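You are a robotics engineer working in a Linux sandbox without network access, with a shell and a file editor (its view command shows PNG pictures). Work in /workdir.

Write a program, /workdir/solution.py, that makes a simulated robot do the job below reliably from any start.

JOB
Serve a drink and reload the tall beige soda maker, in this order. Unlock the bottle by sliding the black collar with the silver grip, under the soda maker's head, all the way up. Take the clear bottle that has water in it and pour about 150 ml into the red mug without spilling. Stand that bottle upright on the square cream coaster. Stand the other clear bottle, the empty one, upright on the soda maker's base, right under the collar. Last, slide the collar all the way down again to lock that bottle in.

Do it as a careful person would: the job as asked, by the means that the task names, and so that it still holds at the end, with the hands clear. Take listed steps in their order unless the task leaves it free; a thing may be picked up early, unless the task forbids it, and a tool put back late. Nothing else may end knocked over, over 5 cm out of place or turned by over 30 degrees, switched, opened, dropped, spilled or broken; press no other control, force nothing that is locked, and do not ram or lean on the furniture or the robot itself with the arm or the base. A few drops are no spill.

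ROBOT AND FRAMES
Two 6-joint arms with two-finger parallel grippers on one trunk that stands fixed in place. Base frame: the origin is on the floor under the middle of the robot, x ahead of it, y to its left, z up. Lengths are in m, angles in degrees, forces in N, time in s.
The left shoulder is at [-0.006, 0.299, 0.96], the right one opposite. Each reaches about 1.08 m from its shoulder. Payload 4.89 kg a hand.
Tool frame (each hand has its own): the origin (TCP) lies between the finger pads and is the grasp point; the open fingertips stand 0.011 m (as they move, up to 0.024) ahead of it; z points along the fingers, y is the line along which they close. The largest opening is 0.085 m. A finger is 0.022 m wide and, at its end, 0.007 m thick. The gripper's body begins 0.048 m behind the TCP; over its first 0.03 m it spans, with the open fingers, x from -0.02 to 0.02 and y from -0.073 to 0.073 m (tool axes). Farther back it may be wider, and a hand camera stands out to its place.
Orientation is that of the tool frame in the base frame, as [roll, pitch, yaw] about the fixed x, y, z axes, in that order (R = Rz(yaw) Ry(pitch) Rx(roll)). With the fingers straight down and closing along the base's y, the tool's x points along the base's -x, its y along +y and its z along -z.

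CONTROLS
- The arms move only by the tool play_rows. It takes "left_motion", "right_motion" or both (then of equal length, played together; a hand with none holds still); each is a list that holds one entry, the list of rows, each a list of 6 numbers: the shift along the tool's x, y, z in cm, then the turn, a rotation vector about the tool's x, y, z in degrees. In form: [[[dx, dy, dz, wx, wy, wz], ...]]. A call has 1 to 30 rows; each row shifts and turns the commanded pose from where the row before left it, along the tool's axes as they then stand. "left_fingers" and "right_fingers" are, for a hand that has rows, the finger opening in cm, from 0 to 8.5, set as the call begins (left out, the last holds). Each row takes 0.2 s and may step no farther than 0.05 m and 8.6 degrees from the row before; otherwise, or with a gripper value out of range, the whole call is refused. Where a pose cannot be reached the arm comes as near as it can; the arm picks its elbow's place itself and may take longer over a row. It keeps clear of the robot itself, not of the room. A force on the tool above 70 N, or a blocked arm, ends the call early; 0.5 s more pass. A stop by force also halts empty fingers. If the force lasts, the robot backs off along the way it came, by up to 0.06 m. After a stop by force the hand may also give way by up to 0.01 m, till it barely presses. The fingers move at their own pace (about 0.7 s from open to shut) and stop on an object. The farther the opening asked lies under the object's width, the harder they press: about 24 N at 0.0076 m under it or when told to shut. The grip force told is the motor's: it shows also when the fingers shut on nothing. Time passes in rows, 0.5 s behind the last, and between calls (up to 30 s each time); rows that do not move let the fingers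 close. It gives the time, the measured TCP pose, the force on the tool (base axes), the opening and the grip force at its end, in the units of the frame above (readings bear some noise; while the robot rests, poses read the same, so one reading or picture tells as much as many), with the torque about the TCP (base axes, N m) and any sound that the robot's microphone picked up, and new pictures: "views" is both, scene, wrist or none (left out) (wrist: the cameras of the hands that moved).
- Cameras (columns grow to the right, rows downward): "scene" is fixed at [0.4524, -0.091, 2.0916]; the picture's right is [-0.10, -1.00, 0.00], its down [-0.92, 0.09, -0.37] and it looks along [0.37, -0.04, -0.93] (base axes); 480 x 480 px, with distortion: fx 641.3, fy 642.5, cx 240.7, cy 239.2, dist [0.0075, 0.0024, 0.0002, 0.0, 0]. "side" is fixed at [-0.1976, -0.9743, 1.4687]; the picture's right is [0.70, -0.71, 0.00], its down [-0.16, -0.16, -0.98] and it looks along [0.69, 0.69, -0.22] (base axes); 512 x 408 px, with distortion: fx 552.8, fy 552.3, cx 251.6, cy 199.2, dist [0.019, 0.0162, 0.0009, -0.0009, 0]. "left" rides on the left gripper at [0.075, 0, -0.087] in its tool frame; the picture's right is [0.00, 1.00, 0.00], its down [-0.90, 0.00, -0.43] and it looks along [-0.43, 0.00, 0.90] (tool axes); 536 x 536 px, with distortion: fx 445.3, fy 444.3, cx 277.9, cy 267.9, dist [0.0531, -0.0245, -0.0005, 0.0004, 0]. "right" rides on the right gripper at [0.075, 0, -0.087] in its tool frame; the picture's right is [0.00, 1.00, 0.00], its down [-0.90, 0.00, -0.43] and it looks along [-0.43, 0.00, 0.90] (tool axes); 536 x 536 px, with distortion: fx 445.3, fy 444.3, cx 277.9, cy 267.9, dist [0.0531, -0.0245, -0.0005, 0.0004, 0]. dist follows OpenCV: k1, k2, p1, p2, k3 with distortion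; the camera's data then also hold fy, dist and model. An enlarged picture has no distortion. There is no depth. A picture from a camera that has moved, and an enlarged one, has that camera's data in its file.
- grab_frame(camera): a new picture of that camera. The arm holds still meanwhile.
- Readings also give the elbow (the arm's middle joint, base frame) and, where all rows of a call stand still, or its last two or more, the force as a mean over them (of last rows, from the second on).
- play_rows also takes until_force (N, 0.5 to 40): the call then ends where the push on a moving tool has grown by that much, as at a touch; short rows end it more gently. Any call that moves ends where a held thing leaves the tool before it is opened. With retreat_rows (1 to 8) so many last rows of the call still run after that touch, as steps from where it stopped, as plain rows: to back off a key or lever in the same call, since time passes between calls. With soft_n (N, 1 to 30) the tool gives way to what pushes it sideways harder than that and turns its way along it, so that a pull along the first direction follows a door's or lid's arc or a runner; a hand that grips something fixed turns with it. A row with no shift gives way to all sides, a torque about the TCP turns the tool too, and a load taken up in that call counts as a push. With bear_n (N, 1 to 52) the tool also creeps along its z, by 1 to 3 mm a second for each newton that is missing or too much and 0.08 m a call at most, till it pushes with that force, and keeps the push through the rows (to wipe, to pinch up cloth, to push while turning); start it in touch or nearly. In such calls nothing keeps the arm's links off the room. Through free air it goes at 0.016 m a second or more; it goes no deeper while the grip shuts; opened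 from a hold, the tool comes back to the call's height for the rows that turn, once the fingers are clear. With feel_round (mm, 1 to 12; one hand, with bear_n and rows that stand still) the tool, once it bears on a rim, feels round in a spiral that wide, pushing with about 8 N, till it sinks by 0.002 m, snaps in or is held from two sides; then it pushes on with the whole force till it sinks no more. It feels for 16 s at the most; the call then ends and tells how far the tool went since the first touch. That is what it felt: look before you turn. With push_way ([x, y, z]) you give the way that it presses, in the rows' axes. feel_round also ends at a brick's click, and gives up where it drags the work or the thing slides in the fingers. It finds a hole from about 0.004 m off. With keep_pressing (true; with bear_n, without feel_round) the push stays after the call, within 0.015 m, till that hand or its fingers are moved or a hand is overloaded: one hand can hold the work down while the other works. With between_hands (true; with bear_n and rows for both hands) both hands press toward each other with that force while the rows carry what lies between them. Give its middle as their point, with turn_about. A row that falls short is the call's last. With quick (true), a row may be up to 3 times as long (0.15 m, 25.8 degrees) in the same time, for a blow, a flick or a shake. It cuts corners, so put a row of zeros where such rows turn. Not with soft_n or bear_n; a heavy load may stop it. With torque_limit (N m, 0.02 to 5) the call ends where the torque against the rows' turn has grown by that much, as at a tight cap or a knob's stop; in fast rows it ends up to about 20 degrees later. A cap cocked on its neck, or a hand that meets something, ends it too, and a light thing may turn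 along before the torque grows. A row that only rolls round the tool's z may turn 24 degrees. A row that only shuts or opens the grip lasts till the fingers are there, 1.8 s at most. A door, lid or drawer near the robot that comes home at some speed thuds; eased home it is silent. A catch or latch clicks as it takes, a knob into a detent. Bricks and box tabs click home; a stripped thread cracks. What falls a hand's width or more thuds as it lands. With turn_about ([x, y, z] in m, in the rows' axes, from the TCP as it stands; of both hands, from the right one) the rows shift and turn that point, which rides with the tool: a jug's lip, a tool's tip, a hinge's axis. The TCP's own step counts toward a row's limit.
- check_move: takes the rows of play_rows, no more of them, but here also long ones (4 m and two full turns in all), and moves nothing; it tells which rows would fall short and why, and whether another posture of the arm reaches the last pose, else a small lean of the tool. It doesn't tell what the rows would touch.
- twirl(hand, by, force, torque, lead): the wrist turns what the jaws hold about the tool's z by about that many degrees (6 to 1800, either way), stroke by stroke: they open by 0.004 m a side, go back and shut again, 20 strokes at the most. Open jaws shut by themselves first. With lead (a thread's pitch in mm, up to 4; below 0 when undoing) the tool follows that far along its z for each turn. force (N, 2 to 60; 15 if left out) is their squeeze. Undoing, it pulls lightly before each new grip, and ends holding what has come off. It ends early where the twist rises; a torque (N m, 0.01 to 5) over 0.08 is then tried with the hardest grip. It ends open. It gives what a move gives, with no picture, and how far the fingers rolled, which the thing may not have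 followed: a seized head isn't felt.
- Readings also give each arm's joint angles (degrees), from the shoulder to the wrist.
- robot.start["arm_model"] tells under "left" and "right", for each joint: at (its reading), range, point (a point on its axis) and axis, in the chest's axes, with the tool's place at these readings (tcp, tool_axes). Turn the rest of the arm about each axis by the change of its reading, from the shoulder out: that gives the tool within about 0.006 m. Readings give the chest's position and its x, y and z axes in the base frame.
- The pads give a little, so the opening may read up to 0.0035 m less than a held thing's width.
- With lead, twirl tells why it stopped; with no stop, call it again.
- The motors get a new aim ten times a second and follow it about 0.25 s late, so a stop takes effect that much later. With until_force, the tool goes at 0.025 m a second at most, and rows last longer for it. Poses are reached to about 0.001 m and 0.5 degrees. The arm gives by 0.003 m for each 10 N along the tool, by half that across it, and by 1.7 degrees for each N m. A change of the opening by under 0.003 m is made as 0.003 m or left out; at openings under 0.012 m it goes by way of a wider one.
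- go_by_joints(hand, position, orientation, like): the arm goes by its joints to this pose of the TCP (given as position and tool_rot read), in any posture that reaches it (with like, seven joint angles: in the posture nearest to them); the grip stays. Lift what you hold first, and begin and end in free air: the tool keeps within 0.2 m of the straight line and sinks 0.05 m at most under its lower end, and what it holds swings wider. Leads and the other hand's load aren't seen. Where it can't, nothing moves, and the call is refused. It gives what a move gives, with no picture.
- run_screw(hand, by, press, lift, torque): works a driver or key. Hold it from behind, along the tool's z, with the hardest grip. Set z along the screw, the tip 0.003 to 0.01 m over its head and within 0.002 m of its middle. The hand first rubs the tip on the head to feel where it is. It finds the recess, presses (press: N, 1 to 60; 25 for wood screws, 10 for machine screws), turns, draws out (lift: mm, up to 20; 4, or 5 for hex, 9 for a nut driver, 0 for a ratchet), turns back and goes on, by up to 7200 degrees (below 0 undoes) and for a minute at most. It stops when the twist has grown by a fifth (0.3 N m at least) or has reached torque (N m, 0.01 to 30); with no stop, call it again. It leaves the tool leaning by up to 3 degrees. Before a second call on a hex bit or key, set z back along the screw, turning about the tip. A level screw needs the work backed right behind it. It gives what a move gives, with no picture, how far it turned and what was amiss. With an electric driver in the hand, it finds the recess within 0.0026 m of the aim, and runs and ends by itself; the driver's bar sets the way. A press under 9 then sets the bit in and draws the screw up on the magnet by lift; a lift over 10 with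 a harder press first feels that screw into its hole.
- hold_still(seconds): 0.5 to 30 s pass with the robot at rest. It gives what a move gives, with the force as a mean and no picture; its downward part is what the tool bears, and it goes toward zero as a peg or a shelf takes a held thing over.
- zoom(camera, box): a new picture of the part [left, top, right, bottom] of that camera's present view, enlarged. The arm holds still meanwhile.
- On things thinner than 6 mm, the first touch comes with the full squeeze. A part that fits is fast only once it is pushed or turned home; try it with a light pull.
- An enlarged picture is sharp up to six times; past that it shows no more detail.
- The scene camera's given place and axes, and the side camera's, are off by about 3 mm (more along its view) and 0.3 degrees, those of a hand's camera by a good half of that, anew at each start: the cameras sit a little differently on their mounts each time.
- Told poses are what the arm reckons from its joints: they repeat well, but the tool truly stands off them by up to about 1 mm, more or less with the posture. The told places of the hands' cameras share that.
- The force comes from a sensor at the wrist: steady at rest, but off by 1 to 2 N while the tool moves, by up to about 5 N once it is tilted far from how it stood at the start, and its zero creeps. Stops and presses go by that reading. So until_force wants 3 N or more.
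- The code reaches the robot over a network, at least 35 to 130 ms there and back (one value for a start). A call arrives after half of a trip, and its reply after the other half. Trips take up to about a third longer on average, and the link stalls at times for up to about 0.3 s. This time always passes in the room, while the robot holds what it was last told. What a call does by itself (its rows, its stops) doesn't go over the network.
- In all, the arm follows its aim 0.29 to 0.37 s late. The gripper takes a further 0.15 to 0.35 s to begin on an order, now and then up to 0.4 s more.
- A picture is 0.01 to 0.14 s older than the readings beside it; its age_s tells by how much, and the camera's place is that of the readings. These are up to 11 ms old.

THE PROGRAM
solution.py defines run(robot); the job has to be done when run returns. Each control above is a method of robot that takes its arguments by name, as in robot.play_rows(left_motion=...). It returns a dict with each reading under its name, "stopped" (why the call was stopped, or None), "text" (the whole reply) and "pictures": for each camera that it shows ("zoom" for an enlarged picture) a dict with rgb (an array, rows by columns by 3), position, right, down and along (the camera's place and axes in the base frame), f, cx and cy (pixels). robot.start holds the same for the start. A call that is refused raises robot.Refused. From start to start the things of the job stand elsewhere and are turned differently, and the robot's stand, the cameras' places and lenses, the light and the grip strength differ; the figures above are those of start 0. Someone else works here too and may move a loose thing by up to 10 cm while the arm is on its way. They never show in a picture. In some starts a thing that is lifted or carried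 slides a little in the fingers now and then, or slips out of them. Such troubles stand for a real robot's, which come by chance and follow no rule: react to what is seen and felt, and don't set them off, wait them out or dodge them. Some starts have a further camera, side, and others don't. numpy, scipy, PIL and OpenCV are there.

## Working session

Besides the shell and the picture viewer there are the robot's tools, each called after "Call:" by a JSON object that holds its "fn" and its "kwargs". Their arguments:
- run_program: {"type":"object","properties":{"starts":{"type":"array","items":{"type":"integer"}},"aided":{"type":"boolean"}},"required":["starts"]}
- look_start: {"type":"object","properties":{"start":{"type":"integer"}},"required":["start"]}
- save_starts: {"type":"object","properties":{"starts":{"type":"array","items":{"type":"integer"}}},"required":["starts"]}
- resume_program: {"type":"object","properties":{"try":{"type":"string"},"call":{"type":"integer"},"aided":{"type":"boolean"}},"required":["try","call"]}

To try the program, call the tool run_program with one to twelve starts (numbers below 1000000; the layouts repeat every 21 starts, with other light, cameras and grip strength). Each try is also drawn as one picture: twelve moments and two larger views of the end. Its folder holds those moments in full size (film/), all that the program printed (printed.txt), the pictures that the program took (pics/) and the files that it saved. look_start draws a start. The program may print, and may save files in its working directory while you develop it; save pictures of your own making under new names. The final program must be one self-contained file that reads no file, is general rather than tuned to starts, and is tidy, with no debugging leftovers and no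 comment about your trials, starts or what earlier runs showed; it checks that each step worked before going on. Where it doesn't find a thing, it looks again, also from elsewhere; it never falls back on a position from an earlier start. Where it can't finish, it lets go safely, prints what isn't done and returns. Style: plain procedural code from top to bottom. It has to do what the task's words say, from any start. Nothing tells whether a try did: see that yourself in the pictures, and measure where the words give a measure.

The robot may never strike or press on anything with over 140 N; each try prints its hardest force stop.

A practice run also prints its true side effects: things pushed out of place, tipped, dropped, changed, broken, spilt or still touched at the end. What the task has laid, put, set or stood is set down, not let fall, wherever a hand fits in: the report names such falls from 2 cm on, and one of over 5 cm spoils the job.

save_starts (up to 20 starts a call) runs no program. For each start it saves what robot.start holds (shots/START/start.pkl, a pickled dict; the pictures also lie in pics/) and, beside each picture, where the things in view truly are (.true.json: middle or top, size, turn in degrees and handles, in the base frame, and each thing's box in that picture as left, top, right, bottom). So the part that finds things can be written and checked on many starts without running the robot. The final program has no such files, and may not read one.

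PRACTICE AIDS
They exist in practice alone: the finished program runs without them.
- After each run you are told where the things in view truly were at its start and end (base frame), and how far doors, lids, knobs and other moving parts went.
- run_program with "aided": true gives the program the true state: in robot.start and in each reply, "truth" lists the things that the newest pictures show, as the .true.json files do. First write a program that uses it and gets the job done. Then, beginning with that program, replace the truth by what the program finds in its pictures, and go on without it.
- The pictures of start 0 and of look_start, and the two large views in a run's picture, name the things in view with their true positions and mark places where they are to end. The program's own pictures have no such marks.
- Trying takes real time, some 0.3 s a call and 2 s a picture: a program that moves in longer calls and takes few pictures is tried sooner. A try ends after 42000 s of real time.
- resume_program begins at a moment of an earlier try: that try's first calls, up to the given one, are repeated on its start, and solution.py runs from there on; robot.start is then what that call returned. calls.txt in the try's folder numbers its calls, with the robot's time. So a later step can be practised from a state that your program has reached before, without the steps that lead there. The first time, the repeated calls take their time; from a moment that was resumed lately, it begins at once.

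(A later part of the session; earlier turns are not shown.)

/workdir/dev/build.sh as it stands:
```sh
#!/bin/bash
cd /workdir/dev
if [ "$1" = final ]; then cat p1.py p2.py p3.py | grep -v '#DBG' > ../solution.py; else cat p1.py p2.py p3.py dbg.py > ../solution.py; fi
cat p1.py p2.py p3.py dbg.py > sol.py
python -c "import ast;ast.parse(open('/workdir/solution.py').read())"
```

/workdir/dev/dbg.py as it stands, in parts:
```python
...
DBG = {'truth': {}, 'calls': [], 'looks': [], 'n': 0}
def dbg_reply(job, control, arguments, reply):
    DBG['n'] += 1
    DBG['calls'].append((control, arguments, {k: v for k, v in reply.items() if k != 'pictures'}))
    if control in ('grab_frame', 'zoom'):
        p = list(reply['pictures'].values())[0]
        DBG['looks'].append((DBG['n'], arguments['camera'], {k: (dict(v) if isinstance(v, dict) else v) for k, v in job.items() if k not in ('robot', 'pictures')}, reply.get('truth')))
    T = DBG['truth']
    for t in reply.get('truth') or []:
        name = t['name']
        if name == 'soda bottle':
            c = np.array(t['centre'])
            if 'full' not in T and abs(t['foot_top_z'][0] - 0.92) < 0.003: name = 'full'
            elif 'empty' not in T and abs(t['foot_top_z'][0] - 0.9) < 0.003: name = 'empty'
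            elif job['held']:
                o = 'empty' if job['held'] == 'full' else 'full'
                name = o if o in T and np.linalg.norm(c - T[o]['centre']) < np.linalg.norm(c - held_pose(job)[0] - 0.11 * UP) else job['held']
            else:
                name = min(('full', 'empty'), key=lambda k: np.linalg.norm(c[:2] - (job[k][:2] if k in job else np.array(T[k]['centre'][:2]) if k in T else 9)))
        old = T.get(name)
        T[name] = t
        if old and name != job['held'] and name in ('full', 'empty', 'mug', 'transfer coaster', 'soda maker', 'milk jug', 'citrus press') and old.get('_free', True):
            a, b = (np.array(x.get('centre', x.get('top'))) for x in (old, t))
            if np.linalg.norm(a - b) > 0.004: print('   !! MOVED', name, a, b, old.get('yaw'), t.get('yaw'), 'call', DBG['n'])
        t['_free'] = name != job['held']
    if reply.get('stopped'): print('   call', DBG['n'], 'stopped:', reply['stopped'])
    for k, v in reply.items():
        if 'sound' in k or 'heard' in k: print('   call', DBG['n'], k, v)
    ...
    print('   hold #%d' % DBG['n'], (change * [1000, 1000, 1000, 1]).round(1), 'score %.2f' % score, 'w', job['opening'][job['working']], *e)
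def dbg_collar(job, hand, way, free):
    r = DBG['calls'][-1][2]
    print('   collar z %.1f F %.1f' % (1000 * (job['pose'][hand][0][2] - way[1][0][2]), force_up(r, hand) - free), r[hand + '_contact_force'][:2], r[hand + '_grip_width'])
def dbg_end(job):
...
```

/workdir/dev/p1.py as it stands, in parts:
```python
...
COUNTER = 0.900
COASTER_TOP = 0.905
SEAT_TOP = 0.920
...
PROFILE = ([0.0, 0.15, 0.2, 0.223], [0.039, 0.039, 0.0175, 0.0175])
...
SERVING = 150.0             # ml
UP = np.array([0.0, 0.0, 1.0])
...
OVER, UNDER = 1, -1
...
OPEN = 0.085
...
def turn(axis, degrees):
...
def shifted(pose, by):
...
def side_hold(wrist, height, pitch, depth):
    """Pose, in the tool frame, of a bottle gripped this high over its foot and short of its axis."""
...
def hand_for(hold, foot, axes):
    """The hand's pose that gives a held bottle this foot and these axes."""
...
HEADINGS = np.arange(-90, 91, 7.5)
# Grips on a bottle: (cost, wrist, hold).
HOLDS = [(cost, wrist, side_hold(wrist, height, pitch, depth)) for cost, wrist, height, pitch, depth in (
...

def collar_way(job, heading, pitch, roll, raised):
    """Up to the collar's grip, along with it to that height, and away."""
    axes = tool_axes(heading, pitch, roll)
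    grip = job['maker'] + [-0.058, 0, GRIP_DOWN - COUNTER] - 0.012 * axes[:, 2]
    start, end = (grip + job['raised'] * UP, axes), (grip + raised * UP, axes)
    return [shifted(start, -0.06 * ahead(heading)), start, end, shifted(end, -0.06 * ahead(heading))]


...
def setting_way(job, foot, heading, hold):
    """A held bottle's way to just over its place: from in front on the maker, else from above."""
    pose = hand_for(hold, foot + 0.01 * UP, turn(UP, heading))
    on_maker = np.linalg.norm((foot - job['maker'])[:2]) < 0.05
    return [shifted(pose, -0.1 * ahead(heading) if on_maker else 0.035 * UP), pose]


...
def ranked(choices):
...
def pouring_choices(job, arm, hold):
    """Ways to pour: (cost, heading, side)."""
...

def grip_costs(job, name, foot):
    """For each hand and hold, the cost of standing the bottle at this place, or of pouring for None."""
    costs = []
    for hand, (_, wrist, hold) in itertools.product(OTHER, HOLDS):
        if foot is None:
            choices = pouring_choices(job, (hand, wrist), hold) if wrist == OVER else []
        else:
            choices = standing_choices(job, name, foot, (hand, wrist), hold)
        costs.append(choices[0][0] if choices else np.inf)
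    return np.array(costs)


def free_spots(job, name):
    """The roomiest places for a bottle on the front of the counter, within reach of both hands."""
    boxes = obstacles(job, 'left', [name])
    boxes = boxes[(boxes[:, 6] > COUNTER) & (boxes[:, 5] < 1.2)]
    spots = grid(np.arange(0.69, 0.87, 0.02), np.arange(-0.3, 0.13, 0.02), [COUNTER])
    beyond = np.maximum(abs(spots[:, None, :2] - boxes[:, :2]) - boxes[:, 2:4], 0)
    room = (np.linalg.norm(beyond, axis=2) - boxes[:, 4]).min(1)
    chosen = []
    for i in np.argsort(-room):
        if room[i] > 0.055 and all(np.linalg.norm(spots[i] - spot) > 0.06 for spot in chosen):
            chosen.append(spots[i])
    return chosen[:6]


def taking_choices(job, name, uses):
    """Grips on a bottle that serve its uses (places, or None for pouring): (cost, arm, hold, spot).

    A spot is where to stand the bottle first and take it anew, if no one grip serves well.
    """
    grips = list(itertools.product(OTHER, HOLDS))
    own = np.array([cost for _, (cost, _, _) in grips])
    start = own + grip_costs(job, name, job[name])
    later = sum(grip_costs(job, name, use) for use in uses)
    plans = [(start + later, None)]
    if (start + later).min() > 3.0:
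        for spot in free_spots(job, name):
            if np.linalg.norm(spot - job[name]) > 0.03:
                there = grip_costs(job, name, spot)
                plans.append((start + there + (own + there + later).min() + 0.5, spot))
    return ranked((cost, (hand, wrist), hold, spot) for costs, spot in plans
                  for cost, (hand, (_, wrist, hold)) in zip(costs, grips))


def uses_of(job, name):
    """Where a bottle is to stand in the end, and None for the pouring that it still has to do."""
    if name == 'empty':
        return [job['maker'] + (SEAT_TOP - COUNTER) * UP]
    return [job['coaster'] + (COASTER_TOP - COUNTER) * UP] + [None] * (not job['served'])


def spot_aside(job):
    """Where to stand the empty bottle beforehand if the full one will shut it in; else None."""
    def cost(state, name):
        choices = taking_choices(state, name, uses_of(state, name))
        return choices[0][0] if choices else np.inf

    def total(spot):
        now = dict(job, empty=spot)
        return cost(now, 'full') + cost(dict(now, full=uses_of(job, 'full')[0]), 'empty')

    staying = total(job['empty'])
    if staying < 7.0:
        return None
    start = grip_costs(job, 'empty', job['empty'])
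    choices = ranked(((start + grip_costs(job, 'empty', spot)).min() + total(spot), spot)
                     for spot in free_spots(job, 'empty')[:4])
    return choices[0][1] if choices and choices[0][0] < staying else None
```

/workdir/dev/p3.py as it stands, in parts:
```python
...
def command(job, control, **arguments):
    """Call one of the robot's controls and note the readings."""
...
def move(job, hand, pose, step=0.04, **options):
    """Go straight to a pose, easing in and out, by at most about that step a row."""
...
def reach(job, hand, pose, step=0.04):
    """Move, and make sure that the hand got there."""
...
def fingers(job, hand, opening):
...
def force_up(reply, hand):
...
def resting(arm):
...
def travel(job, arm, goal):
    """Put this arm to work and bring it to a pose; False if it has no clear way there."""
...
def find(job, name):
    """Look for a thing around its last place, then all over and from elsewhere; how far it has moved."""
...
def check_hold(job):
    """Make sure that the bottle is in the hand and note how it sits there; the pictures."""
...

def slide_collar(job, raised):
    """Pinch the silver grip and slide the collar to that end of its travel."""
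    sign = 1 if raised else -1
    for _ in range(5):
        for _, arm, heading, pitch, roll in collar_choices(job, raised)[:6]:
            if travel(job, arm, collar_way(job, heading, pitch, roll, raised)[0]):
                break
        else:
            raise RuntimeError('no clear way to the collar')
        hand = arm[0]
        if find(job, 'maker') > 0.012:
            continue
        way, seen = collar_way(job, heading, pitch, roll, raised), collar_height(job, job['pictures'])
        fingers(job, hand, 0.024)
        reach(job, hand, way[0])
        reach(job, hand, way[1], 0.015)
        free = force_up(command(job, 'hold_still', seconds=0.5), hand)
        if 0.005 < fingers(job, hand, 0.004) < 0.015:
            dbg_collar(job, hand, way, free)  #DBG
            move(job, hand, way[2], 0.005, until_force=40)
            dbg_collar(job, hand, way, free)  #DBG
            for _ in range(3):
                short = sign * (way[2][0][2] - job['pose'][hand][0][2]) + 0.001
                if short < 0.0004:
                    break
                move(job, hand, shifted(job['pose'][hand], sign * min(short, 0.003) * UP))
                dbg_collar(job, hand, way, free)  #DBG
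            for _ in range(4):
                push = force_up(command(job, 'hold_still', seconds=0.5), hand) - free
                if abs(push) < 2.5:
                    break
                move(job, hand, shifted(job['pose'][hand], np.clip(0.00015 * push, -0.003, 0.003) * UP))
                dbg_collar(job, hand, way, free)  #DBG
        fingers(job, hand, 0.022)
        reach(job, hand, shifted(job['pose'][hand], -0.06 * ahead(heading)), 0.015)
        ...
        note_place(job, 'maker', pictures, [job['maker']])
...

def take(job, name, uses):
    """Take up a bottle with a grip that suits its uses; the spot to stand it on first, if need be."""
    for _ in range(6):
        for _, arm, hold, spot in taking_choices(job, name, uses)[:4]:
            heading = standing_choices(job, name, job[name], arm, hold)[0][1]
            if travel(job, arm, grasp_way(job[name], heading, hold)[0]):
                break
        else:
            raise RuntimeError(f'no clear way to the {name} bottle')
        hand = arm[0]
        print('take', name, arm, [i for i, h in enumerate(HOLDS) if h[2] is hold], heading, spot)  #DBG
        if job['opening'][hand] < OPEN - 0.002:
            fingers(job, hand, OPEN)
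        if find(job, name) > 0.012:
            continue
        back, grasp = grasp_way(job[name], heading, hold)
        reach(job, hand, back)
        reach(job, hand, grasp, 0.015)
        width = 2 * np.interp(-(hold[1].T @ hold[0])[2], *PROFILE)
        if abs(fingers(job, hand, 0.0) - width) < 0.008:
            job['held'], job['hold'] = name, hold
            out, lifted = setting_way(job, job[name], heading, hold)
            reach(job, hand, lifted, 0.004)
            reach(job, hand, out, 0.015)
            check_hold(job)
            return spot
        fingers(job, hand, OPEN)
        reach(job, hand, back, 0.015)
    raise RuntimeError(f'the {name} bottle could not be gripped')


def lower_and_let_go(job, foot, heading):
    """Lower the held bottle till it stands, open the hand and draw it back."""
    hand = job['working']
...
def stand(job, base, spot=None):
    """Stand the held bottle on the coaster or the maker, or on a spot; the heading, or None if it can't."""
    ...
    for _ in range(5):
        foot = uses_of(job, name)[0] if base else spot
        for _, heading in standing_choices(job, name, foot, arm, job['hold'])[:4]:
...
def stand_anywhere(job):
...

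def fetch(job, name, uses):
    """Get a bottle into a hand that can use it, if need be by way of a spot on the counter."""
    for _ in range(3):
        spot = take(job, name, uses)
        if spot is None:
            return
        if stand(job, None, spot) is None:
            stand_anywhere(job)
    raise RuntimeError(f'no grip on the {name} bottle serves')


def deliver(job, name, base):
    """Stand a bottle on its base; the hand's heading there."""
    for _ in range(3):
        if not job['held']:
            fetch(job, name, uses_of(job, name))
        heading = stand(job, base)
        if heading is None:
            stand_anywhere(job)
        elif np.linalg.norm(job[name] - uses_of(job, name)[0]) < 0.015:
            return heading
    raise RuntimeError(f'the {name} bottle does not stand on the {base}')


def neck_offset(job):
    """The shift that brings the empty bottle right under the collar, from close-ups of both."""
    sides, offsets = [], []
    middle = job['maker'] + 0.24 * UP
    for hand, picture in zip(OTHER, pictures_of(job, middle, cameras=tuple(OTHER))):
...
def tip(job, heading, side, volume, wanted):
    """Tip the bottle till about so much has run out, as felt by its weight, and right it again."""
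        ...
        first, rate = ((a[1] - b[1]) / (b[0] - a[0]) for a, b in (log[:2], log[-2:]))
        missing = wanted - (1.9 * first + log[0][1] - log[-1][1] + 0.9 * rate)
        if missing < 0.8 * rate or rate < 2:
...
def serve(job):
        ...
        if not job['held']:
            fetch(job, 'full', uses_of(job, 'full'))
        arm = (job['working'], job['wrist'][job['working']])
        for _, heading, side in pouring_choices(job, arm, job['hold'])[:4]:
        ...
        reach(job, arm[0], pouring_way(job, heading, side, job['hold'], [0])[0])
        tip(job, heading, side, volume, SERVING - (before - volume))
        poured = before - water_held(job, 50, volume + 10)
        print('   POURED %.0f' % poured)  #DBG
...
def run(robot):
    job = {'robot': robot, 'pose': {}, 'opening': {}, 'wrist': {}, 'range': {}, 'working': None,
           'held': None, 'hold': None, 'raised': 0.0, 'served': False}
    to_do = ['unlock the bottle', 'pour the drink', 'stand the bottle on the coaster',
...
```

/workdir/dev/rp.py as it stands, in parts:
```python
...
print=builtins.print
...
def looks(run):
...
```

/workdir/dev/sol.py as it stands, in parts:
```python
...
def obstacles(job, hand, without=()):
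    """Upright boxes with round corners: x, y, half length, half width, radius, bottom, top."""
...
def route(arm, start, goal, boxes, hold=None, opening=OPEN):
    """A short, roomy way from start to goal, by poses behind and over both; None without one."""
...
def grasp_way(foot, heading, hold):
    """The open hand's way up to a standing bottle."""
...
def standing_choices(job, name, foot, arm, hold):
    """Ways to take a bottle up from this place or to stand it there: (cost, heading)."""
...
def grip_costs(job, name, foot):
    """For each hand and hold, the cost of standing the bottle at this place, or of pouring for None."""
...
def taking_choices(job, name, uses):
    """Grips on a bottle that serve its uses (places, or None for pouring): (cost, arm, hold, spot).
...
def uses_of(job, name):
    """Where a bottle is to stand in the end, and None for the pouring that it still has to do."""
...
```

```bash
cd /workdir/dev; cat > t11.py <<'EOF'
from rp import *
L,D=looks('012_start0')
job=L[max(L)][2]; job['raised']=0.046
print({k:v for k,v in job.items() if k in('maker','full','empty','mug','coaster','working','wrist','press')})
print(job['pose'])
uses=uses_of(job,'full')
print(grip_costs(job,'full',job['full']));print([grip_costs(job,'full',u) for u in uses])
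for c,arm,hold,spot in taking_choices(job,'full',uses)[:6]:
    hs=standing_choices(job,'full',job['full'],arm,hold)
    print(c,arm,spot,hs[:3])
    g=grasp_way(job['full'],hs[0][1],hold)[0]
    print(route(arm,job['pose'][arm[0]] if arm[0]==job['working'] else resting(arm),g,obstacles(job,arm[0]),None,0.022) is not None)
for c in D['calls'][-3:]: print(c[0],{k:v for k,v in c[1].items() if 'motion' not in k})
EOF
python t11.py; grep -h stopped ../runs/012_start6/log.txt | cut -c1-150
```

```text
{'wrist': {'left': -1, 'right': 1}, 'working': 'right', 'maker': array([ 0.98 , -0.022,  0.9  ]), 'mug': array([ 0.782, -0.317,  0.9  ]), 'coaster': array([0.962, 0.118, 0.9  ]), 'empty': array([ 1.036, -0.16 ,  0.9  ]), 'press': array([ 0.998, -0.3  ,  0.9  ]), 'full': array([ 0.988, -0.026,  0.92 ])}
{'left': (array([0.52 , 0.185, 1.42 ]), array([[-0.811,  0.358,  0.462],
       [ 0.31 ,  0.934, -0.178],
       [-0.495, -0.002, -0.869]])), 'right': (array([ 0.851, -0.034,  1.208]), array([[-0.174,  0.001,  0.985],
       [ 0.985,  0.002,  0.174],
       [-0.002,  1.   , -0.002]]))}
[3.359 4.491   inf 2.375 1.961   inf 0.867 0.884   inf 0.909 0.808   inf]
[array([0.644, 0.636, 0.656, 0.637, 0.636, 0.658,   inf,   inf,   inf, 0.756, 0.687,   inf]), array([  inf,   inf,   inf,   inf,   inf,   inf, 0.557, 0.501, 0.501,   inf,   inf,   inf])]
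grab_frame {'camera': 'left'}
grab_frame {'camera': 'right'}
play_rows {}
   call 71 stopped: stopped in row 13 (left hand): the force on the tool changed by as much as was asked; the commanded pose now lies on the row's lin
   touch stopped in row 13 (left hand): the force on the tool changed by as much as was asked; the commanded pose now lies on the row's line, as far a
   call 104 stopped: stopped in row 9 (right hand): the force on the tool changed by as much as was asked; the commanded pose now lies on the row's li
   touch stopped in row 9 (right hand): the force on the tool changed by as much as was asked; the commanded pose now lies on the row's line, as far a
   call 122 stopped: stopped in row 10 (right hand): the force on the tool changed by as much as was asked; the commanded pose now lies on the row's l
   touch stopped in row 10 (right hand): the force on the tool changed by as much as was asked; the commanded pose now lies on the row's line, as far 
```

```bash
cd /workdir/dev && python - <<'EOF'
s=open('p1.py').read()
a=s.index('def grip_costs'); b=s.index('def free_spots')
s=s[:a]+'''def grip_costs(job, name, foot):
    """For each grip, the cost of standing the bottle at this place, or of pouring for None."""
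    costs = []
    for _, arm, hold in GRIPS:
        if foot is None:
            choices = pouring_choices(job, arm, hold) if arm[1] == OVER else []
        else:
            choices = standing_choices(job, name, foot, arm, hold)
        costs.append(choices[0][0] if choices else np.inf)
    return np.array(costs)


'''+s[b:]
a=s.index('def taking_choices'); b=s.index('def spot_aside')
s=s[:a]+'''def uses_of(job, name):
    """What a bottle still has to do: None for the pouring, then the place where it is to stand."""
    if name == 'empty':
        return [job['maker'] + (SEAT_TOP - COUNTER) * UP]
    return [None] * (not job['served']) + [job['coaster'] + (COASTER_TOP - COUNTER) * UP]


def grip_plans(job, name, uses, start):
    """Grips for a bottle's uses, best first, given each one's cost so far: (cost, grip, spot).

    A spot is where to stand the bottle first and take it anew, if the grip serves badly as it is.
    """
    own = np.array([grip[0] for grip in GRIPS])
    steps = [grip_costs(job, name, use) for use in uses]
    spots = free_spots(job, name) if (start + sum(steps)).min() > 3.0 else []
    stops = [grip_costs(job, name, spot) for spot in spots]
    rest = 0
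    for step in reversed(steps):
        ways = np.array([step + rest] + [stop + 0.5 + (own + stop + step + rest).min() for stop in stops])
        rest = ways.min(0)
    return ranked((cost, grip, ([None] + spots)[way])
                  for grip, (cost, way) in enumerate(zip(start + rest, ways.argmin(0))))


def taking_plans(job, name, uses):
    return grip_plans(job, name, uses, [grip[0] for grip in GRIPS] + grip_costs(job, name, job[name]))


'''+s[b:]
s=s.replace("choices = taking_choices(state, name, uses_of(state, name))","choices = taking_plans(state, name, uses_of(state, name))")
s=s.replace("full=uses_of(job, 'full')[0])","full=uses_of(job, 'full')[-1])")
a=s.index("# Grips on a bottle"); b=s.index('def collar_way')
s=s[:a]+'''# Grips on a bottle: (cost, arm, hold).
GRIPS = [(cost, (hand, wrist), side_hold(wrist, height, pitch, depth))
         for hand in OTHER for cost, wrist, height, pitch, depth in (
             (0.0, OVER, 0.11, 0, 0.002), (0.1, OVER, 0.13, 0, 0.002), (0.15, OVER, 0.125, 15, 0.004),
             (0.3, UNDER, 0.135, 30, 0.003), (0.3, UNDER, 0.13, 20, 0.003), (4.0, UNDER, 0.21, 45, 0.0))]


'''+s[b:]
s=s.replace('''    pose = hand_for(hold, foot + 0.01 * UP, turn(UP, heading))
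    on_maker''','''    pose = hand_for(hold, foot + 0.018 * UP, turn(UP, heading))
    on_maker''').replace("if on_maker else 0.035 * UP), pose]","if on_maker else 0.03 * UP), pose]")
open('p1.py','w').write(s)

s=open('p3.py').read()
s=s.replace("uses_of(job, name)[0]","uses_of(job, name)[-1]")
a=s.index('def take(job'); b=s.index('def lower_and_let_go')
s=s[:a]+'''def take(job, name, uses):
    """Take up a bottle with a grip that suits its uses; the spot to stand it on first, if need be."""
    for _ in range(6):
        for _, grip, spot in taking_plans(job, name, uses)[:4]:
            _, arm, hold = GRIPS[grip]
            heading = standing_choices(job, name, job[name], arm, hold)[0][1]
            if travel(job, arm, grasp_way(job[name], heading, hold)[0]):
                break
        else:
            raise RuntimeError(f'no clear way to the {name} bottle')
        hand = arm[0]
        print('take', name, arm, grip % 6, heading, spot)  #DBG
        if job['opening'][hand] < OPEN - 0.002:
            fingers(job, hand, OPEN)
        if find(job, name) > 0.012:
            continue
        back, grasp = grasp_way(job[name], heading, hold)
        reach(job, hand, back)
        reach(job, hand, grasp, 0.015)
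        width = 2 * np.interp(-(hold[1].T @ hold[0])[2], *PROFILE)
        if abs(fingers(job, hand, 0.0) - width) < 0.008:
            job['held'], job['grip'], job['hold'] = name, grip, hold
            out, lifted = setting_way(job, job[name], heading, hold)
            reach(job, hand, lifted, 0.005)
            reach(job, hand, out, 0.015)
            check_hold(job)
            return spot
        fingers(job, hand, OPEN)
        reach(job, hand, back, 0.015)
    raise RuntimeError(f'the {name} bottle could not be gripped')


'''+s[b:]
a=s.index('def fetch('); b=s.index('def neck_offset')
s=s[:a]+'''def fetch(job, name, uses):
    """Get a bottle into a hand that can serve its next use, if need be by way of a spot on the counter."""
    for _ in range(4):
        if job['held']:
            plans = grip_plans(job, name, uses, np.where(np.arange(len(GRIPS)) == job['grip'], 0, np.inf))
            spot = plans[0][2] if plans else None
        else:
            spot = take(job, name, uses)
        if spot is None:
            return
        if stand(job, None, spot) is None:
            stand_anywhere(job)
    raise RuntimeError(f'no grip on the {name} bottle serves')


def deliver(job, name, base):
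    """Stand a bottle on its base; the hand's heading there."""
    for _ in range(3):
        fetch(job, name, uses_of(job, name))
        heading = stand(job, base)
        if heading is None:
            stand_anywhere(job)
        elif np.linalg.norm(job[name] - uses_of(job, name)[-1]) < 0.015:
            return heading
    raise RuntimeError(f'the {name} bottle does not stand on the {base}')


'''+s[b:]
s=s.replace('''        if not job['held']:
            fetch(job, 'full', uses_of(job, 'full'))
''','''        fetch(job, 'full', uses_of(job, 'full'))
''')
a=s.index("        free = force_up(command(job, 'hold_still'"); b=s.index("        fingers(job, hand, 0.022)")
s=s[:a]+'''        free = force_up(command(job, 'hold_still', seconds=0.5), hand)
        if 0.005 < fingers(job, hand, 0.004) < 0.015:
            push_collar(job, hand, raised - job['raised'], free)
'''+s[b:]
s=s.replace("    sign = 1 if raised else -1\n","")
s=s.replace('def slide_collar','''def push_collar(job, hand, travel_left, free):
    """Slide the pinched grip by so much and on to its stop, then take the strain off."""
    sign, end = np.sign(travel_left), shifted(job['pose'][hand], travel_left * UP)
    dbg_collar(job, hand, end, free)  #DBG
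    push = abs(force_up(move(job, hand, end, 0.005, until_force=40), hand) - free)
    job['drag'] = max(job['drag'], push)
    dbg_collar(job, hand, end, free)  #DBG
    for _ in range(8):
        short = sign * (end[0] - job['pose'][hand][0])[2] + 0.002
        if short < 0.0005 or push > job['drag'] + 5:
            break
        step = sign * min(short + 0.001, 0.004) * UP
        push = abs(force_up(move(job, hand, shifted(job['pose'][hand], step)), hand) - free)
        dbg_collar(job, hand, end, free)  #DBG
    for _ in range(4):
        push = force_up(command(job, 'hold_still', seconds=0.5), hand) - free
        if abs(push) < 4:
            break
        move(job, hand, shifted(job['pose'][hand], (0.0002 if sign > 0 else 0.0004) * push * UP))
        dbg_collar(job, hand, end, free)  #DBG


def slide_collar''')
s=s.replace("'raised': 0.0, 'served': False}","'grip': None, 'raised': 0.0, 'drag': 0.0, 'served': False}")
s=s.replace("missing = wanted - (1.9 * first","missing = wanted - (1.55 * first")
s=s.replace('''        tip(job, heading, side, volume, SERVING - (before - volume))
''','''        w0 = command(job, 'hold_still', seconds=0.5)  #DBG
        tip(job, heading, side, volume, SERVING - (before - volume))
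        print('   WEIGHT %.0f' % ((force_up(command(job, 'hold_still', seconds=0.5), arm[0]) - force_up(w0, arm[0])) / 0.00981))  #DBG
''')
open('p3.py','w').write(s)
s=open('dbg.py').read()
s=s.replace("def dbg_collar(job, hand, way, free)","def dbg_collar(job, hand, end, free)").replace("way[1][0][2]","end[0][2]")
s=s.replace("if reply.get('stopped'): print(","if reply.get('stopped') and 'as much as was asked' not in reply['stopped']: print('   !!', ")
open('dbg.py','w').write(s)
EOF
./build.sh; cat tplan.py; cat > t11.py <<'EOF'
from rp import *
import time
L,D=looks('012_start0')
job=L[max(L)][2]; job['raised']=0.046
t=time.time();print(taking_plans(job,'full',uses_of(job,'full')),time.time()-t)
EOF
python t11.py
```

```text
import sys,pickle
from sol import *
from builtins import print
L=pickle.load(open('layouts.pkl','rb'))
def parkpose(hand,wrist): return resting((hand,wrist))
def mk(l):
    P=lambda v,z=COUNTER: np.r_[v,z]
    return dict(maker=P(l['seat']),full=P(l['seat'],SEAT_TOP),empty=P(l['empty']),mug=P(l['mug']),handle=l['handle'],coaster=P(l['coaster']),press=P(l['press']),jug=P(l['jug']),raised=0,held=None,served=False,
      pose={h:parkpose(h,OVER) for h in OTHER},wrist={h:OVER for h in OTHER},opening={h:OPEN for h in OTHER})
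def hi(h): return [i for i,x in enumerate(HOLDS) if x[2] is h][0]
def sim(job,routes=True):
    out=''
    def rt(arm,a,b,hold=None,op=OPEN):
        if not routes: return ''
        r=route(arm,a,b,obstacles(job,arm[0]),hold,op); return '[%s]'%(len(r) if r else 'FAIL')
    for raised in (COLLAR_TRAVEL,'full','empty',0):
        if not isinstance(raised,str):
            c=collar_choices(job,raised)
            if not c: return out+' FAIL collar'
            cost,arm,h,p,r=c[0]; w=collar_way(job,h,p,r,raised)
            out+=' col %s%d/%d %.1f'%(arm[0][0],h,p,cost)+rt(arm,job['pose'][arm[0]],w[0],None,0.024); job['raised']=raised
            continue
        name=raised; goal=job['coaster']+0.005*UP if name=='full' else job['maker']+0.02*UP
        if name=='full':
            sp=spot_aside(job)
            if sp is not None: out+=' ASIDE%s'%sp[:2].round(2); job['empty']=sp
        for k in range(3):
            c=taking_choices(job,name,[goal,None] if name=='full' else [goal])
            if not c: return out+' FAIL '+name
            cost,arm,hold,spot=c[0]; to=goal if spot is None else spot
            c,h=standing_choices(job,name,job[name],arm,hold)[0]
            out+=' | %s %s H%d %d %.1f'%(name[0],arm[0][0],hi(hold),h,c)+rt(arm,parkpose(*arm),grasp_way(job[name],h,hold)[0])
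            at=setting_way(job,job[name],h,hold)[0]; job['held']=name
            if name=='full' and spot is None:
                c,h,s=pouring_choices(job,arm,hold)[0]; w=pouring_way(job,h,s,hold,[0])[0]
                out+=' pour %d/%d %.1f'%(h,s,c)+rt(arm,at,w,hold); at=w
            c,h=standing_choices(job,name,to,arm,hold)[0]
            out+=' %s %d %.1f'%('set' if spot is None else 'SPOT%s'%spot[:2].round(2),h,c)+rt(arm,at,setting_way(job,to,h,hold)[0],hold)
            job['held']=None;job[name]=to
            out+=rt(arm,grasp_way(to,h,hold)[0],parkpose(*arm))
            if spot is None: break
    return out
if __name__=='__main__':
    for s in range(21):
        t=time.time();o=sim(mk(L[s]));print(s,o,'%.0fs'%(time.time()-t),flush=True)
[(np.float64(2.506798643900465), 6, None), (np.float64(2.5663064916249914), 7, None), (np.float64(3.603686460994592), 10, array([ 0.69, -0.22,  0.9 ])), (np.float64(3.761306604708751), 9, array([ 0.69, -0.22,  0.9 ])), (np.float64(4.870068555276192), 4, array([0.83, 0.12, 0.9 ])), (np.float64(5.498708494153777), 3, array([0.83, 0.12, 0.9 ])), (np.float64(6.150025627135504), 0, array([0.83, 0.12, 0.9 ])), (np.float64(7.3049379192383945), 1, array([0.83, 0.12, 0.9 ]))] 2.3806207180023193
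```

Call:
{"fn": "run_program", "kwargs": {"starts": [0,3,4,5,7,8,9,10], "aided": true}}

```text
start 0: the program ran to its end; ended at 285 s after 171 calls; force stops 0; side effects: spilled 69 ml or g; something was spilt; picture: runs/013_start0/film.png
truly, at the start (base frame, m): bottle collar middle [0.968, -0.024, 1.159], slid to 0.046 (shut 0.0, open 0.046); soda bottle middle [0.985, -0.024, 1.031], turned 0.0 degrees; mug middle [0.797, -0.325, 0.942], turned -32.0 degrees; transfer coaster middle [0.96, 0.119, 0.902], turned 42.0 degrees; soda bottle middle [1.035, -0.158, 1.011], turned -170.0 degrees; soda maker seat top [0.985, -0.024, 0.921], turned -90.0 degrees
truly, at the end (base frame, m): bottle collar middle [0.968, -0.024, 1.159], slid to 0.046 (shut 0.0, open 0.046); soda bottle middle [0.954, 0.111, 1.016], turned 8.0 degrees; mug middle [0.797, -0.325, 0.942], turned -32.0 degrees; transfer coaster middle [0.96, 0.119, 0.902], turned 42.0 degrees; soda bottle middle [0.985, -0.025, 1.031], turned -147.0 degrees; soda maker seat top [0.985, -0.024, 0.921], turned -90.0 degrees
truly, parts that move: bottle collar slides from 0 (shut) to 46 (open) mm: 46 at the start, -0 to 46 on the way, 46 at the end; soda maker gas key slides from 0 (shut) to 8 (open) mm: -0 at the start, -0 to -0 on the way, -0 at the end; citrus press lever turns from 0 (shut) to 60 (open) degrees: -0 at the start, -0 to -0 on the way, -0 at the end; baking counter first fourth drawer slides from 0 (shut) to 432 (open) mm: 0 at the start, 0 to 0 on the way, 0 at the end; coffee mill crank turns from 0 (shut) to 360 (open) degrees: -0 at the start, -0 to -0 on the way, -0 at the end; milk frother key slides from 0 (shut) to 3 (open) mm: -0 at the start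, -0 to -0 on the way, -0 at the end
Done: about 266 ml served, and the soda maker is reloaded.
calls 171 looks 64 t 284.6 cpu 20

start 3: the program ran to its end; ended at 179 s after 104 calls; force stops 0; side effects: none; picture: runs/013_start3/film.png
truly, at the start (base frame, m): bottle collar middle [1.018, 0.07, 1.159], slid to 0.046 (shut 0.0, open 0.046); soda bottle middle [1.035, 0.07, 1.031], turned 0.0 degrees; mug middle [0.802, -0.242, 0.942], turned 99.0 degrees; transfer coaster middle [0.723, 0.13, 0.902], turned 57.0 degrees; soda bottle middle [0.896, -0.035, 1.011], turned -92.0 degrees; soda maker seat top [1.035, 0.07, 0.921], turned -90.0 degrees
truly, at the end (base frame, m): bottle collar middle [1.017, 0.07, 1.205], slid to 0.0 (shut 0.0, open 0.046); soda bottle middle [0.722, 0.13, 1.016], turned 22.0 degrees; mug middle [0.802, -0.242, 0.942], turned 99.0 degrees; transfer coaster middle [0.723, 0.13, 0.902], turned 57.0 degrees; soda bottle middle [0.896, -0.035, 1.011], turned -92.0 degrees; soda maker seat top [1.034, 0.07, 0.921], turned -90.0 degrees
truly, parts that move: bottle collar slides from 0 (shut) to 46 (open) mm: 46 at the start, -0 to 46 on the way, 0 at the end; soda maker gas key slides from 0 (shut) to 8 (open) mm: -0 at the start, -0 to -0 on the way, -0 at the end; citrus press lever turns from 0 (shut) to 60 (open) degrees: -0 at the start, -0 to -0 on the way, -0 at the end; coffee mill crank turns from 0 (shut) to 360 (open) degrees: -0 at the start, -0 to -0 on the way, -0 at the end; baking counter first fourth drawer slides from 0 (shut) to 432 (open) mm: 0 at the start, 0 to 0 on the way, 0 at the end; milk frother key slides from 0 (shut) to 3 (open) mm: -0 at the start, -0 to -0 on the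 way, -0 at the end
Stopped: the left hand fell short of its pose. Not done: stand the empty bottle under the collar; lock it in.
calls 104 looks 35 t 178.7 cpu 17

start 4: the program ran to its end; ended at 247 s after 151 calls; force stops 0; side effects: none; picture: runs/013_start4/film.png
truly, at the start (base frame, m): bottle collar middle [0.968, 0.091, 1.159], slid to 0.046 (shut 0.0, open 0.046); soda bottle middle [0.985, 0.091, 1.031], turned 0.0 degrees; mug middle [0.765, -0.267, 0.942], turned -16.0 degrees; transfer coaster middle [0.807, 0.102, 0.902], turned -160.0 degrees; soda bottle middle [1.026, -0.031, 1.011], turned 169.0 degrees; soda maker seat top [0.985, 0.091, 0.921], turned -90.0 degrees
truly, at the end (base frame, m): bottle collar middle [0.969, 0.089, 1.159], slid to 0.046 (shut 0.0, open 0.046); soda bottle middle [0.804, 0.099, 1.016], turned 3.0 degrees; mug middle [0.765, -0.267, 0.942], turned -16.0 degrees; transfer coaster middle [0.807, 0.102, 0.902], turned -160.0 degrees; soda bottle middle [0.986, 0.09, 1.031], turned -170.0 degrees; soda maker seat top [0.985, 0.09, 0.921], turned -90.0 degrees
truly, parts that move: bottle collar slides from 0 (shut) to 46 (open) mm: 46 at the start, -0 to 46 on the way, 46 at the end; soda maker gas key slides from 0 (shut) to 8 (open) mm: -0 at the start, -0 to -0 on the way, -0 at the end; coffee mill crank turns from 0 (shut) to 360 (open) degrees: -0 at the start, -0 to -0 on the way, -0 at the end; citrus press lever turns from 0 (shut) to 60 (open) degrees: -0 at the start, -0 to -0 on the way, -0 at the end; baking counter first fourth drawer slides from 0 (shut) to 432 (open) mm: 0 at the start, 0 to 0 on the way, 0 at the end
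Done: about 170 ml served, and the soda maker is reloaded.
calls 151 looks 54 t 247.1 cpu 16

start 5: the program ran to its end; ended at 242 s after 154 calls; force stops 0; side effects: none; picture: runs/013_start5/film.png
truly, at the start (base frame, m): bottle collar middle [0.924, 0.07, 1.159], slid to 0.046 (shut 0.0, open 0.046); soda bottle middle [0.941, 0.07, 1.031], turned 0.0 degrees; mug middle [0.762, -0.303, 0.942], turned 67.0 degrees; transfer coaster middle [0.665, 0.128, 0.902], turned -3.0 degrees; soda bottle middle [0.897, -0.073, 1.011], turned -115.0 degrees; soda maker seat top [0.941, 0.07, 0.921], turned -90.0 degrees
truly, at the end (base frame, m): bottle collar middle [0.924, 0.07, 1.159], slid to 0.046 (shut 0.0, open 0.046); soda bottle middle [0.67, 0.123, 1.016], turned 4.0 degrees; mug middle [0.762, -0.303, 0.942], turned 67.0 degrees; transfer coaster middle [0.665, 0.128, 0.902], turned -3.0 degrees; soda bottle middle [0.94, 0.067, 1.031], turned -100.0 degrees; soda maker seat top [0.941, 0.07, 0.921], turned -90.0 degrees
truly, parts that move: bottle collar slides from 0 (shut) to 46 (open) mm: 46 at the start, -0 to 46 on the way, 46 at the end; soda maker gas key slides from 0 (shut) to 8 (open) mm: -0 at the start, -0 to -0 on the way, -0 at the end; citrus press lever turns from 0 (shut) to 60 (open) degrees: -0 at the start, -0 to -0 on the way, -0 at the end; baking counter first fourth drawer slides from 0 (shut) to 432 (open) mm: 0 at the start, 0 to 0 on the way, 0 at the end; coffee mill crank turns from 0 (shut) to 360 (open) degrees: -0 at the start, -0 to -0 on the way, -0 at the end; milk frother key slides from 0 (shut) to 3 (open) mm: -0 at the start, -0 to -0 on the way, -0 at the end
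Done: about 153 ml served, and the soda maker is reloaded.
calls 154 looks 54 t 241.7 cpu 16

start 7: the program ran to its end; ended at 254 s after 158 calls; force stops 0; side effects: none; picture: runs/013_start7/film.png
truly, at the start (base frame, m): bottle collar middle [0.968, 0.012, 1.159], slid to 0.046 (shut 0.0, open 0.046); soda bottle middle [0.985, 0.012, 1.031], turned 0.0 degrees; mug middle [0.684, -0.072, 0.942], turned 146.0 degrees; transfer coaster middle [0.785, 0.093, 0.902], turned 89.0 degrees; soda bottle middle [0.859, -0.062, 1.011], turned 90.0 degrees; soda maker seat top [0.985, 0.012, 0.921], turned -90.0 degrees
truly, at the end (base frame, m): bottle collar middle [0.967, 0.012, 1.159], slid to 0.046 (shut 0.0, open 0.046); soda bottle middle [0.782, 0.092, 1.016], turned 37.0 degrees; mug middle [0.684, -0.072, 0.942], turned 147.0 degrees; transfer coaster middle [0.785, 0.093, 0.902], turned 89.0 degrees; soda bottle middle [0.983, 0.012, 1.031], turned 61.0 degrees; soda maker seat top [0.984, 0.012, 0.921], turned -90.0 degrees
truly, parts that move: bottle collar slides from 0 (shut) to 46 (open) mm: 46 at the start, -0 to 46 on the way, 46 at the end; soda maker gas key slides from 0 (shut) to 8 (open) mm: -0 at the start, -0 to -0 on the way, -0 at the end; citrus press lever turns from 0 (shut) to 60 (open) degrees: -0 at the start, -0 to -0 on the way, -0 at the end; baking counter first fourth drawer slides from 0 (shut) to 432 (open) mm: 0 at the start, 0 to 0 on the way, 0 at the end; coffee mill crank turns from 0 (shut) to 360 (open) degrees: -0 at the start, -0 to -0 on the way, -0 at the end
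Done: about 149 ml served, and the soda maker is reloaded.
calls 158 looks 54 t 253.6 cpu 15

start 8: the program ran to its end; ended at 85 s after 62 calls; force stops 0; side effects: soda maker was pushed out of place; picture: runs/013_start8/film.png
truly, at the start (base frame, m): bottle collar middle [0.926, 0.02, 1.159], slid to 0.046 (shut 0.0, open 0.046); soda bottle middle [0.943, 0.02, 1.031], turned 0.0 degrees; mug middle [0.736, -0.314, 0.942], turned 35.0 degrees; transfer coaster middle [0.74, 0.072, 0.902], turned -119.0 degrees; soda bottle middle [0.902, -0.147, 1.011], turned 27.0 degrees; soda maker seat top [0.943, 0.02, 0.921], turned -90.0 degrees
truly, at the end (base frame, m): bottle collar middle [0.837, 0.02, 1.177], slid to 0.0321 (shut 0.0, open 0.046); soda bottle middle [0.854, 0.02, 1.035], turned 0.0 degrees; mug middle [0.736, -0.314, 0.942], turned 35.0 degrees; transfer coaster middle [0.733, 0.075, 0.902], turned -115.0 degrees; soda bottle middle [0.902, -0.147, 1.011], turned 27.0 degrees; soda maker seat top [0.848, 0.02, 0.924], turned -90.0 degrees; soda maker gas key middle [0.872, 0.02, 1.307], slid to -0.0 (shut 0.0, open 0.008)
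truly, parts that move: bottle collar slides from 0 (shut) to 46 (open) mm: 46 at the start, 8.9 to 46 on the way, 32.1 at the end; soda maker gas key slides from 0 (shut) to 8 (open) mm: -0 at the start, -0 to -0 on the way, -0 at the end; citrus press lever turns from 0 (shut) to 60 (open) degrees: -0 at the start, -0 to -0 on the way, -0 at the end; baking counter first fourth drawer slides from 0 (shut) to 432 (open) mm: 0 at the start, 0 to 0 on the way, 0 at the end; coffee mill crank turns from 0 (shut) to 360 (open) degrees: -0 at the start, -0 to -0 on the way, -0 at the end
   !! MOVED full [0.943 0.02  1.031] [0.938 0.021 1.04 ] 0.0 0.0 call 17
   !! MOVED soda maker [0.988 0.02  1.1  ] [0.986 0.021 1.106] -90.0 -90.0 call 17
   !! MOVED full [0.936 0.02  1.038] [0.933 0.02  1.035] 0.0 0.0 call 28
   !! MOVED soda maker [0.983 0.02  1.105] [0.978 0.02  1.102] -90.0 -90.0 call 28
   !! MOVED full [0.933 0.02  1.035] [0.929 0.02  1.031] 0.0 0.0 call 29
   !! MOVED soda maker [0.978 0.02  1.102] [0.972 0.02  1.1  ] -90.0 -90.0 call 29
   !! MOVED full [0.93  0.02  1.033] [0.927 0.02  1.036] 0.0 0.0 call 43
   !! MOVED full [0.924 0.02  1.038] [0.92  0.02  1.041] 0.0 0.0 call 45
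   !! MOVED full [0.919 0.02  1.04 ] [0.915 0.02  1.036] 0.0 0.0 call 54
   !! MOVED soda maker [0.965 0.02  1.106] [0.96  0.02  1.103] -90.0 -90.0 call 54
   !! MOVED full [0.915 0.02  1.036] [0.867 0.021 1.031] 0.0 0.0 call 55
   !! MOVED soda maker [0.96  0.02  1.103] [0.909 0.021 1.1  ] -90.0 -90.0 call 55
   !! MOVED full [0.867 0.021 1.031] [0.855 0.02  1.036] 0.0 0.0 call 56
   !! MOVED transfer coaster [0.74  0.072 0.902] [0.733 0.075 0.902] -119.0 -115.0 call 56
   !! MOVED soda maker [0.909 0.021 1.1  ] [0.899 0.02  1.103] -90.0 -90.0 call 56
Stopped: the left hand fell short of its pose. Not done: unlock the bottle; pour the drink; stand the bottle on the coaster; stand the empty bottle under the collar; lock it in.
calls 62 looks 13 t 84.7 cpu 6

start 9: the program ran to its end; ended at 328 s after 198 calls; force stops 0; side effects: none; picture: runs/013_start9/film.png
truly, at the start (base frame, m): bottle collar middle [0.968, -0.029, 1.159], slid to 0.046 (shut 0.0, open 0.046); soda bottle middle [0.985, -0.029, 1.031], turned 0.0 degrees; mug middle [0.74, -0.17, 0.942], turned -81.0 degrees; transfer coaster middle [0.782, 0.121, 0.902], turned -84.0 degrees; soda bottle middle [0.862, -0.127, 1.011], turned 90.0 degrees; soda maker seat top [0.985, -0.029, 0.921], turned -90.0 degrees
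truly, at the end (base frame, m): bottle collar middle [0.968, -0.029, 1.159], slid to 0.046 (shut 0.0, open 0.046); soda bottle middle [0.786, 0.119, 1.016], turned 1.0 degrees; mug middle [0.74, -0.17, 0.942], turned -81.0 degrees; transfer coaster middle [0.782, 0.121, 0.902], turned -84.0 degrees; soda bottle middle [0.984, -0.028, 1.031], turned 121.0 degrees; soda maker seat top [0.985, -0.029, 0.921], turned -90.0 degrees
truly, parts that move: bottle collar slides from 0 (shut) to 46 (open) mm: 46 at the start, -0 to 46 on the way, 46 at the end; soda maker gas key slides from 0 (shut) to 8 (open) mm: -0 at the start, -0 to -0 on the way, -0 at the end; citrus press lever turns from 0 (shut) to 60 (open) degrees: -0 at the start, -0 to -0 on the way, -0 at the end; baking counter first fourth drawer slides from 0 (shut) to 432 (open) mm: 0 at the start, 0 to 0 on the way, 0 at the end; coffee mill crank turns from 0 (shut) to 360 (open) degrees: -0 at the start, -0 to -0 on the way, -0 at the end; milk frother key slides from 0 (shut) to 3 (open) mm: -0 at the start, -0 to -0 on the way, -0 at the end
Done: about 150 ml served, and the soda maker is reloaded.
calls 198 looks 74 t 328.1 cpu 31

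start 10: the program ran to its end; ended at 97 s after 53 calls; force stops 0; side effects: none; picture: runs/013_start10/film.png
truly, at the start (base frame, m): bottle collar middle [0.968, 0.074, 1.159], slid to 0.046 (shut 0.0, open 0.046); soda bottle middle [0.985, 0.074, 1.031], turned 0.0 degrees; mug middle [0.787, -0.359, 0.942], turned -91.0 degrees; transfer coaster middle [0.759, 0.175, 0.902], turned 115.0 degrees; soda bottle middle [1.028, -0.046, 1.011], turned -2.0 degrees; soda maker seat top [0.985, 0.074, 0.921], turned -90.0 degrees
truly, at the end (base frame, m): bottle collar middle [0.968, 0.074, 1.205], slid to 0.0001 (shut 0.0, open 0.046); soda bottle middle [0.675, -0.139, 1.011], turned 20.0 degrees; mug middle [0.787, -0.359, 0.942], turned -91.0 degrees; transfer coaster middle [0.759, 0.175, 0.902], turned 115.0 degrees; soda bottle middle [1.028, -0.046, 1.011], turned -2.0 degrees; soda maker seat top [0.985, 0.074, 0.921], turned -90.0 degrees
truly, parts that move: bottle collar slides from 0 (shut) to 46 (open) mm: 46 at the start, -0 to 46 on the way, 0.1 at the end; soda maker gas key slides from 0 (shut) to 8 (open) mm: -0 at the start, -0 to -0 on the way, -0 at the end; citrus press lever turns from 0 (shut) to 60 (open) degrees: -0 at the start, -0 to -0 on the way, -0 at the end; baking counter first fourth drawer slides from 0 (shut) to 432 (open) mm: 0 at the start, 0 to 0 on the way, 0 at the end
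Stopped: no clear way to the full bottle. Not done: pour the drink; stand the bottle on the coaster; stand the empty bottle under the collar; lock it in.
calls 53 looks 18 t 96.5 cpu 16
```

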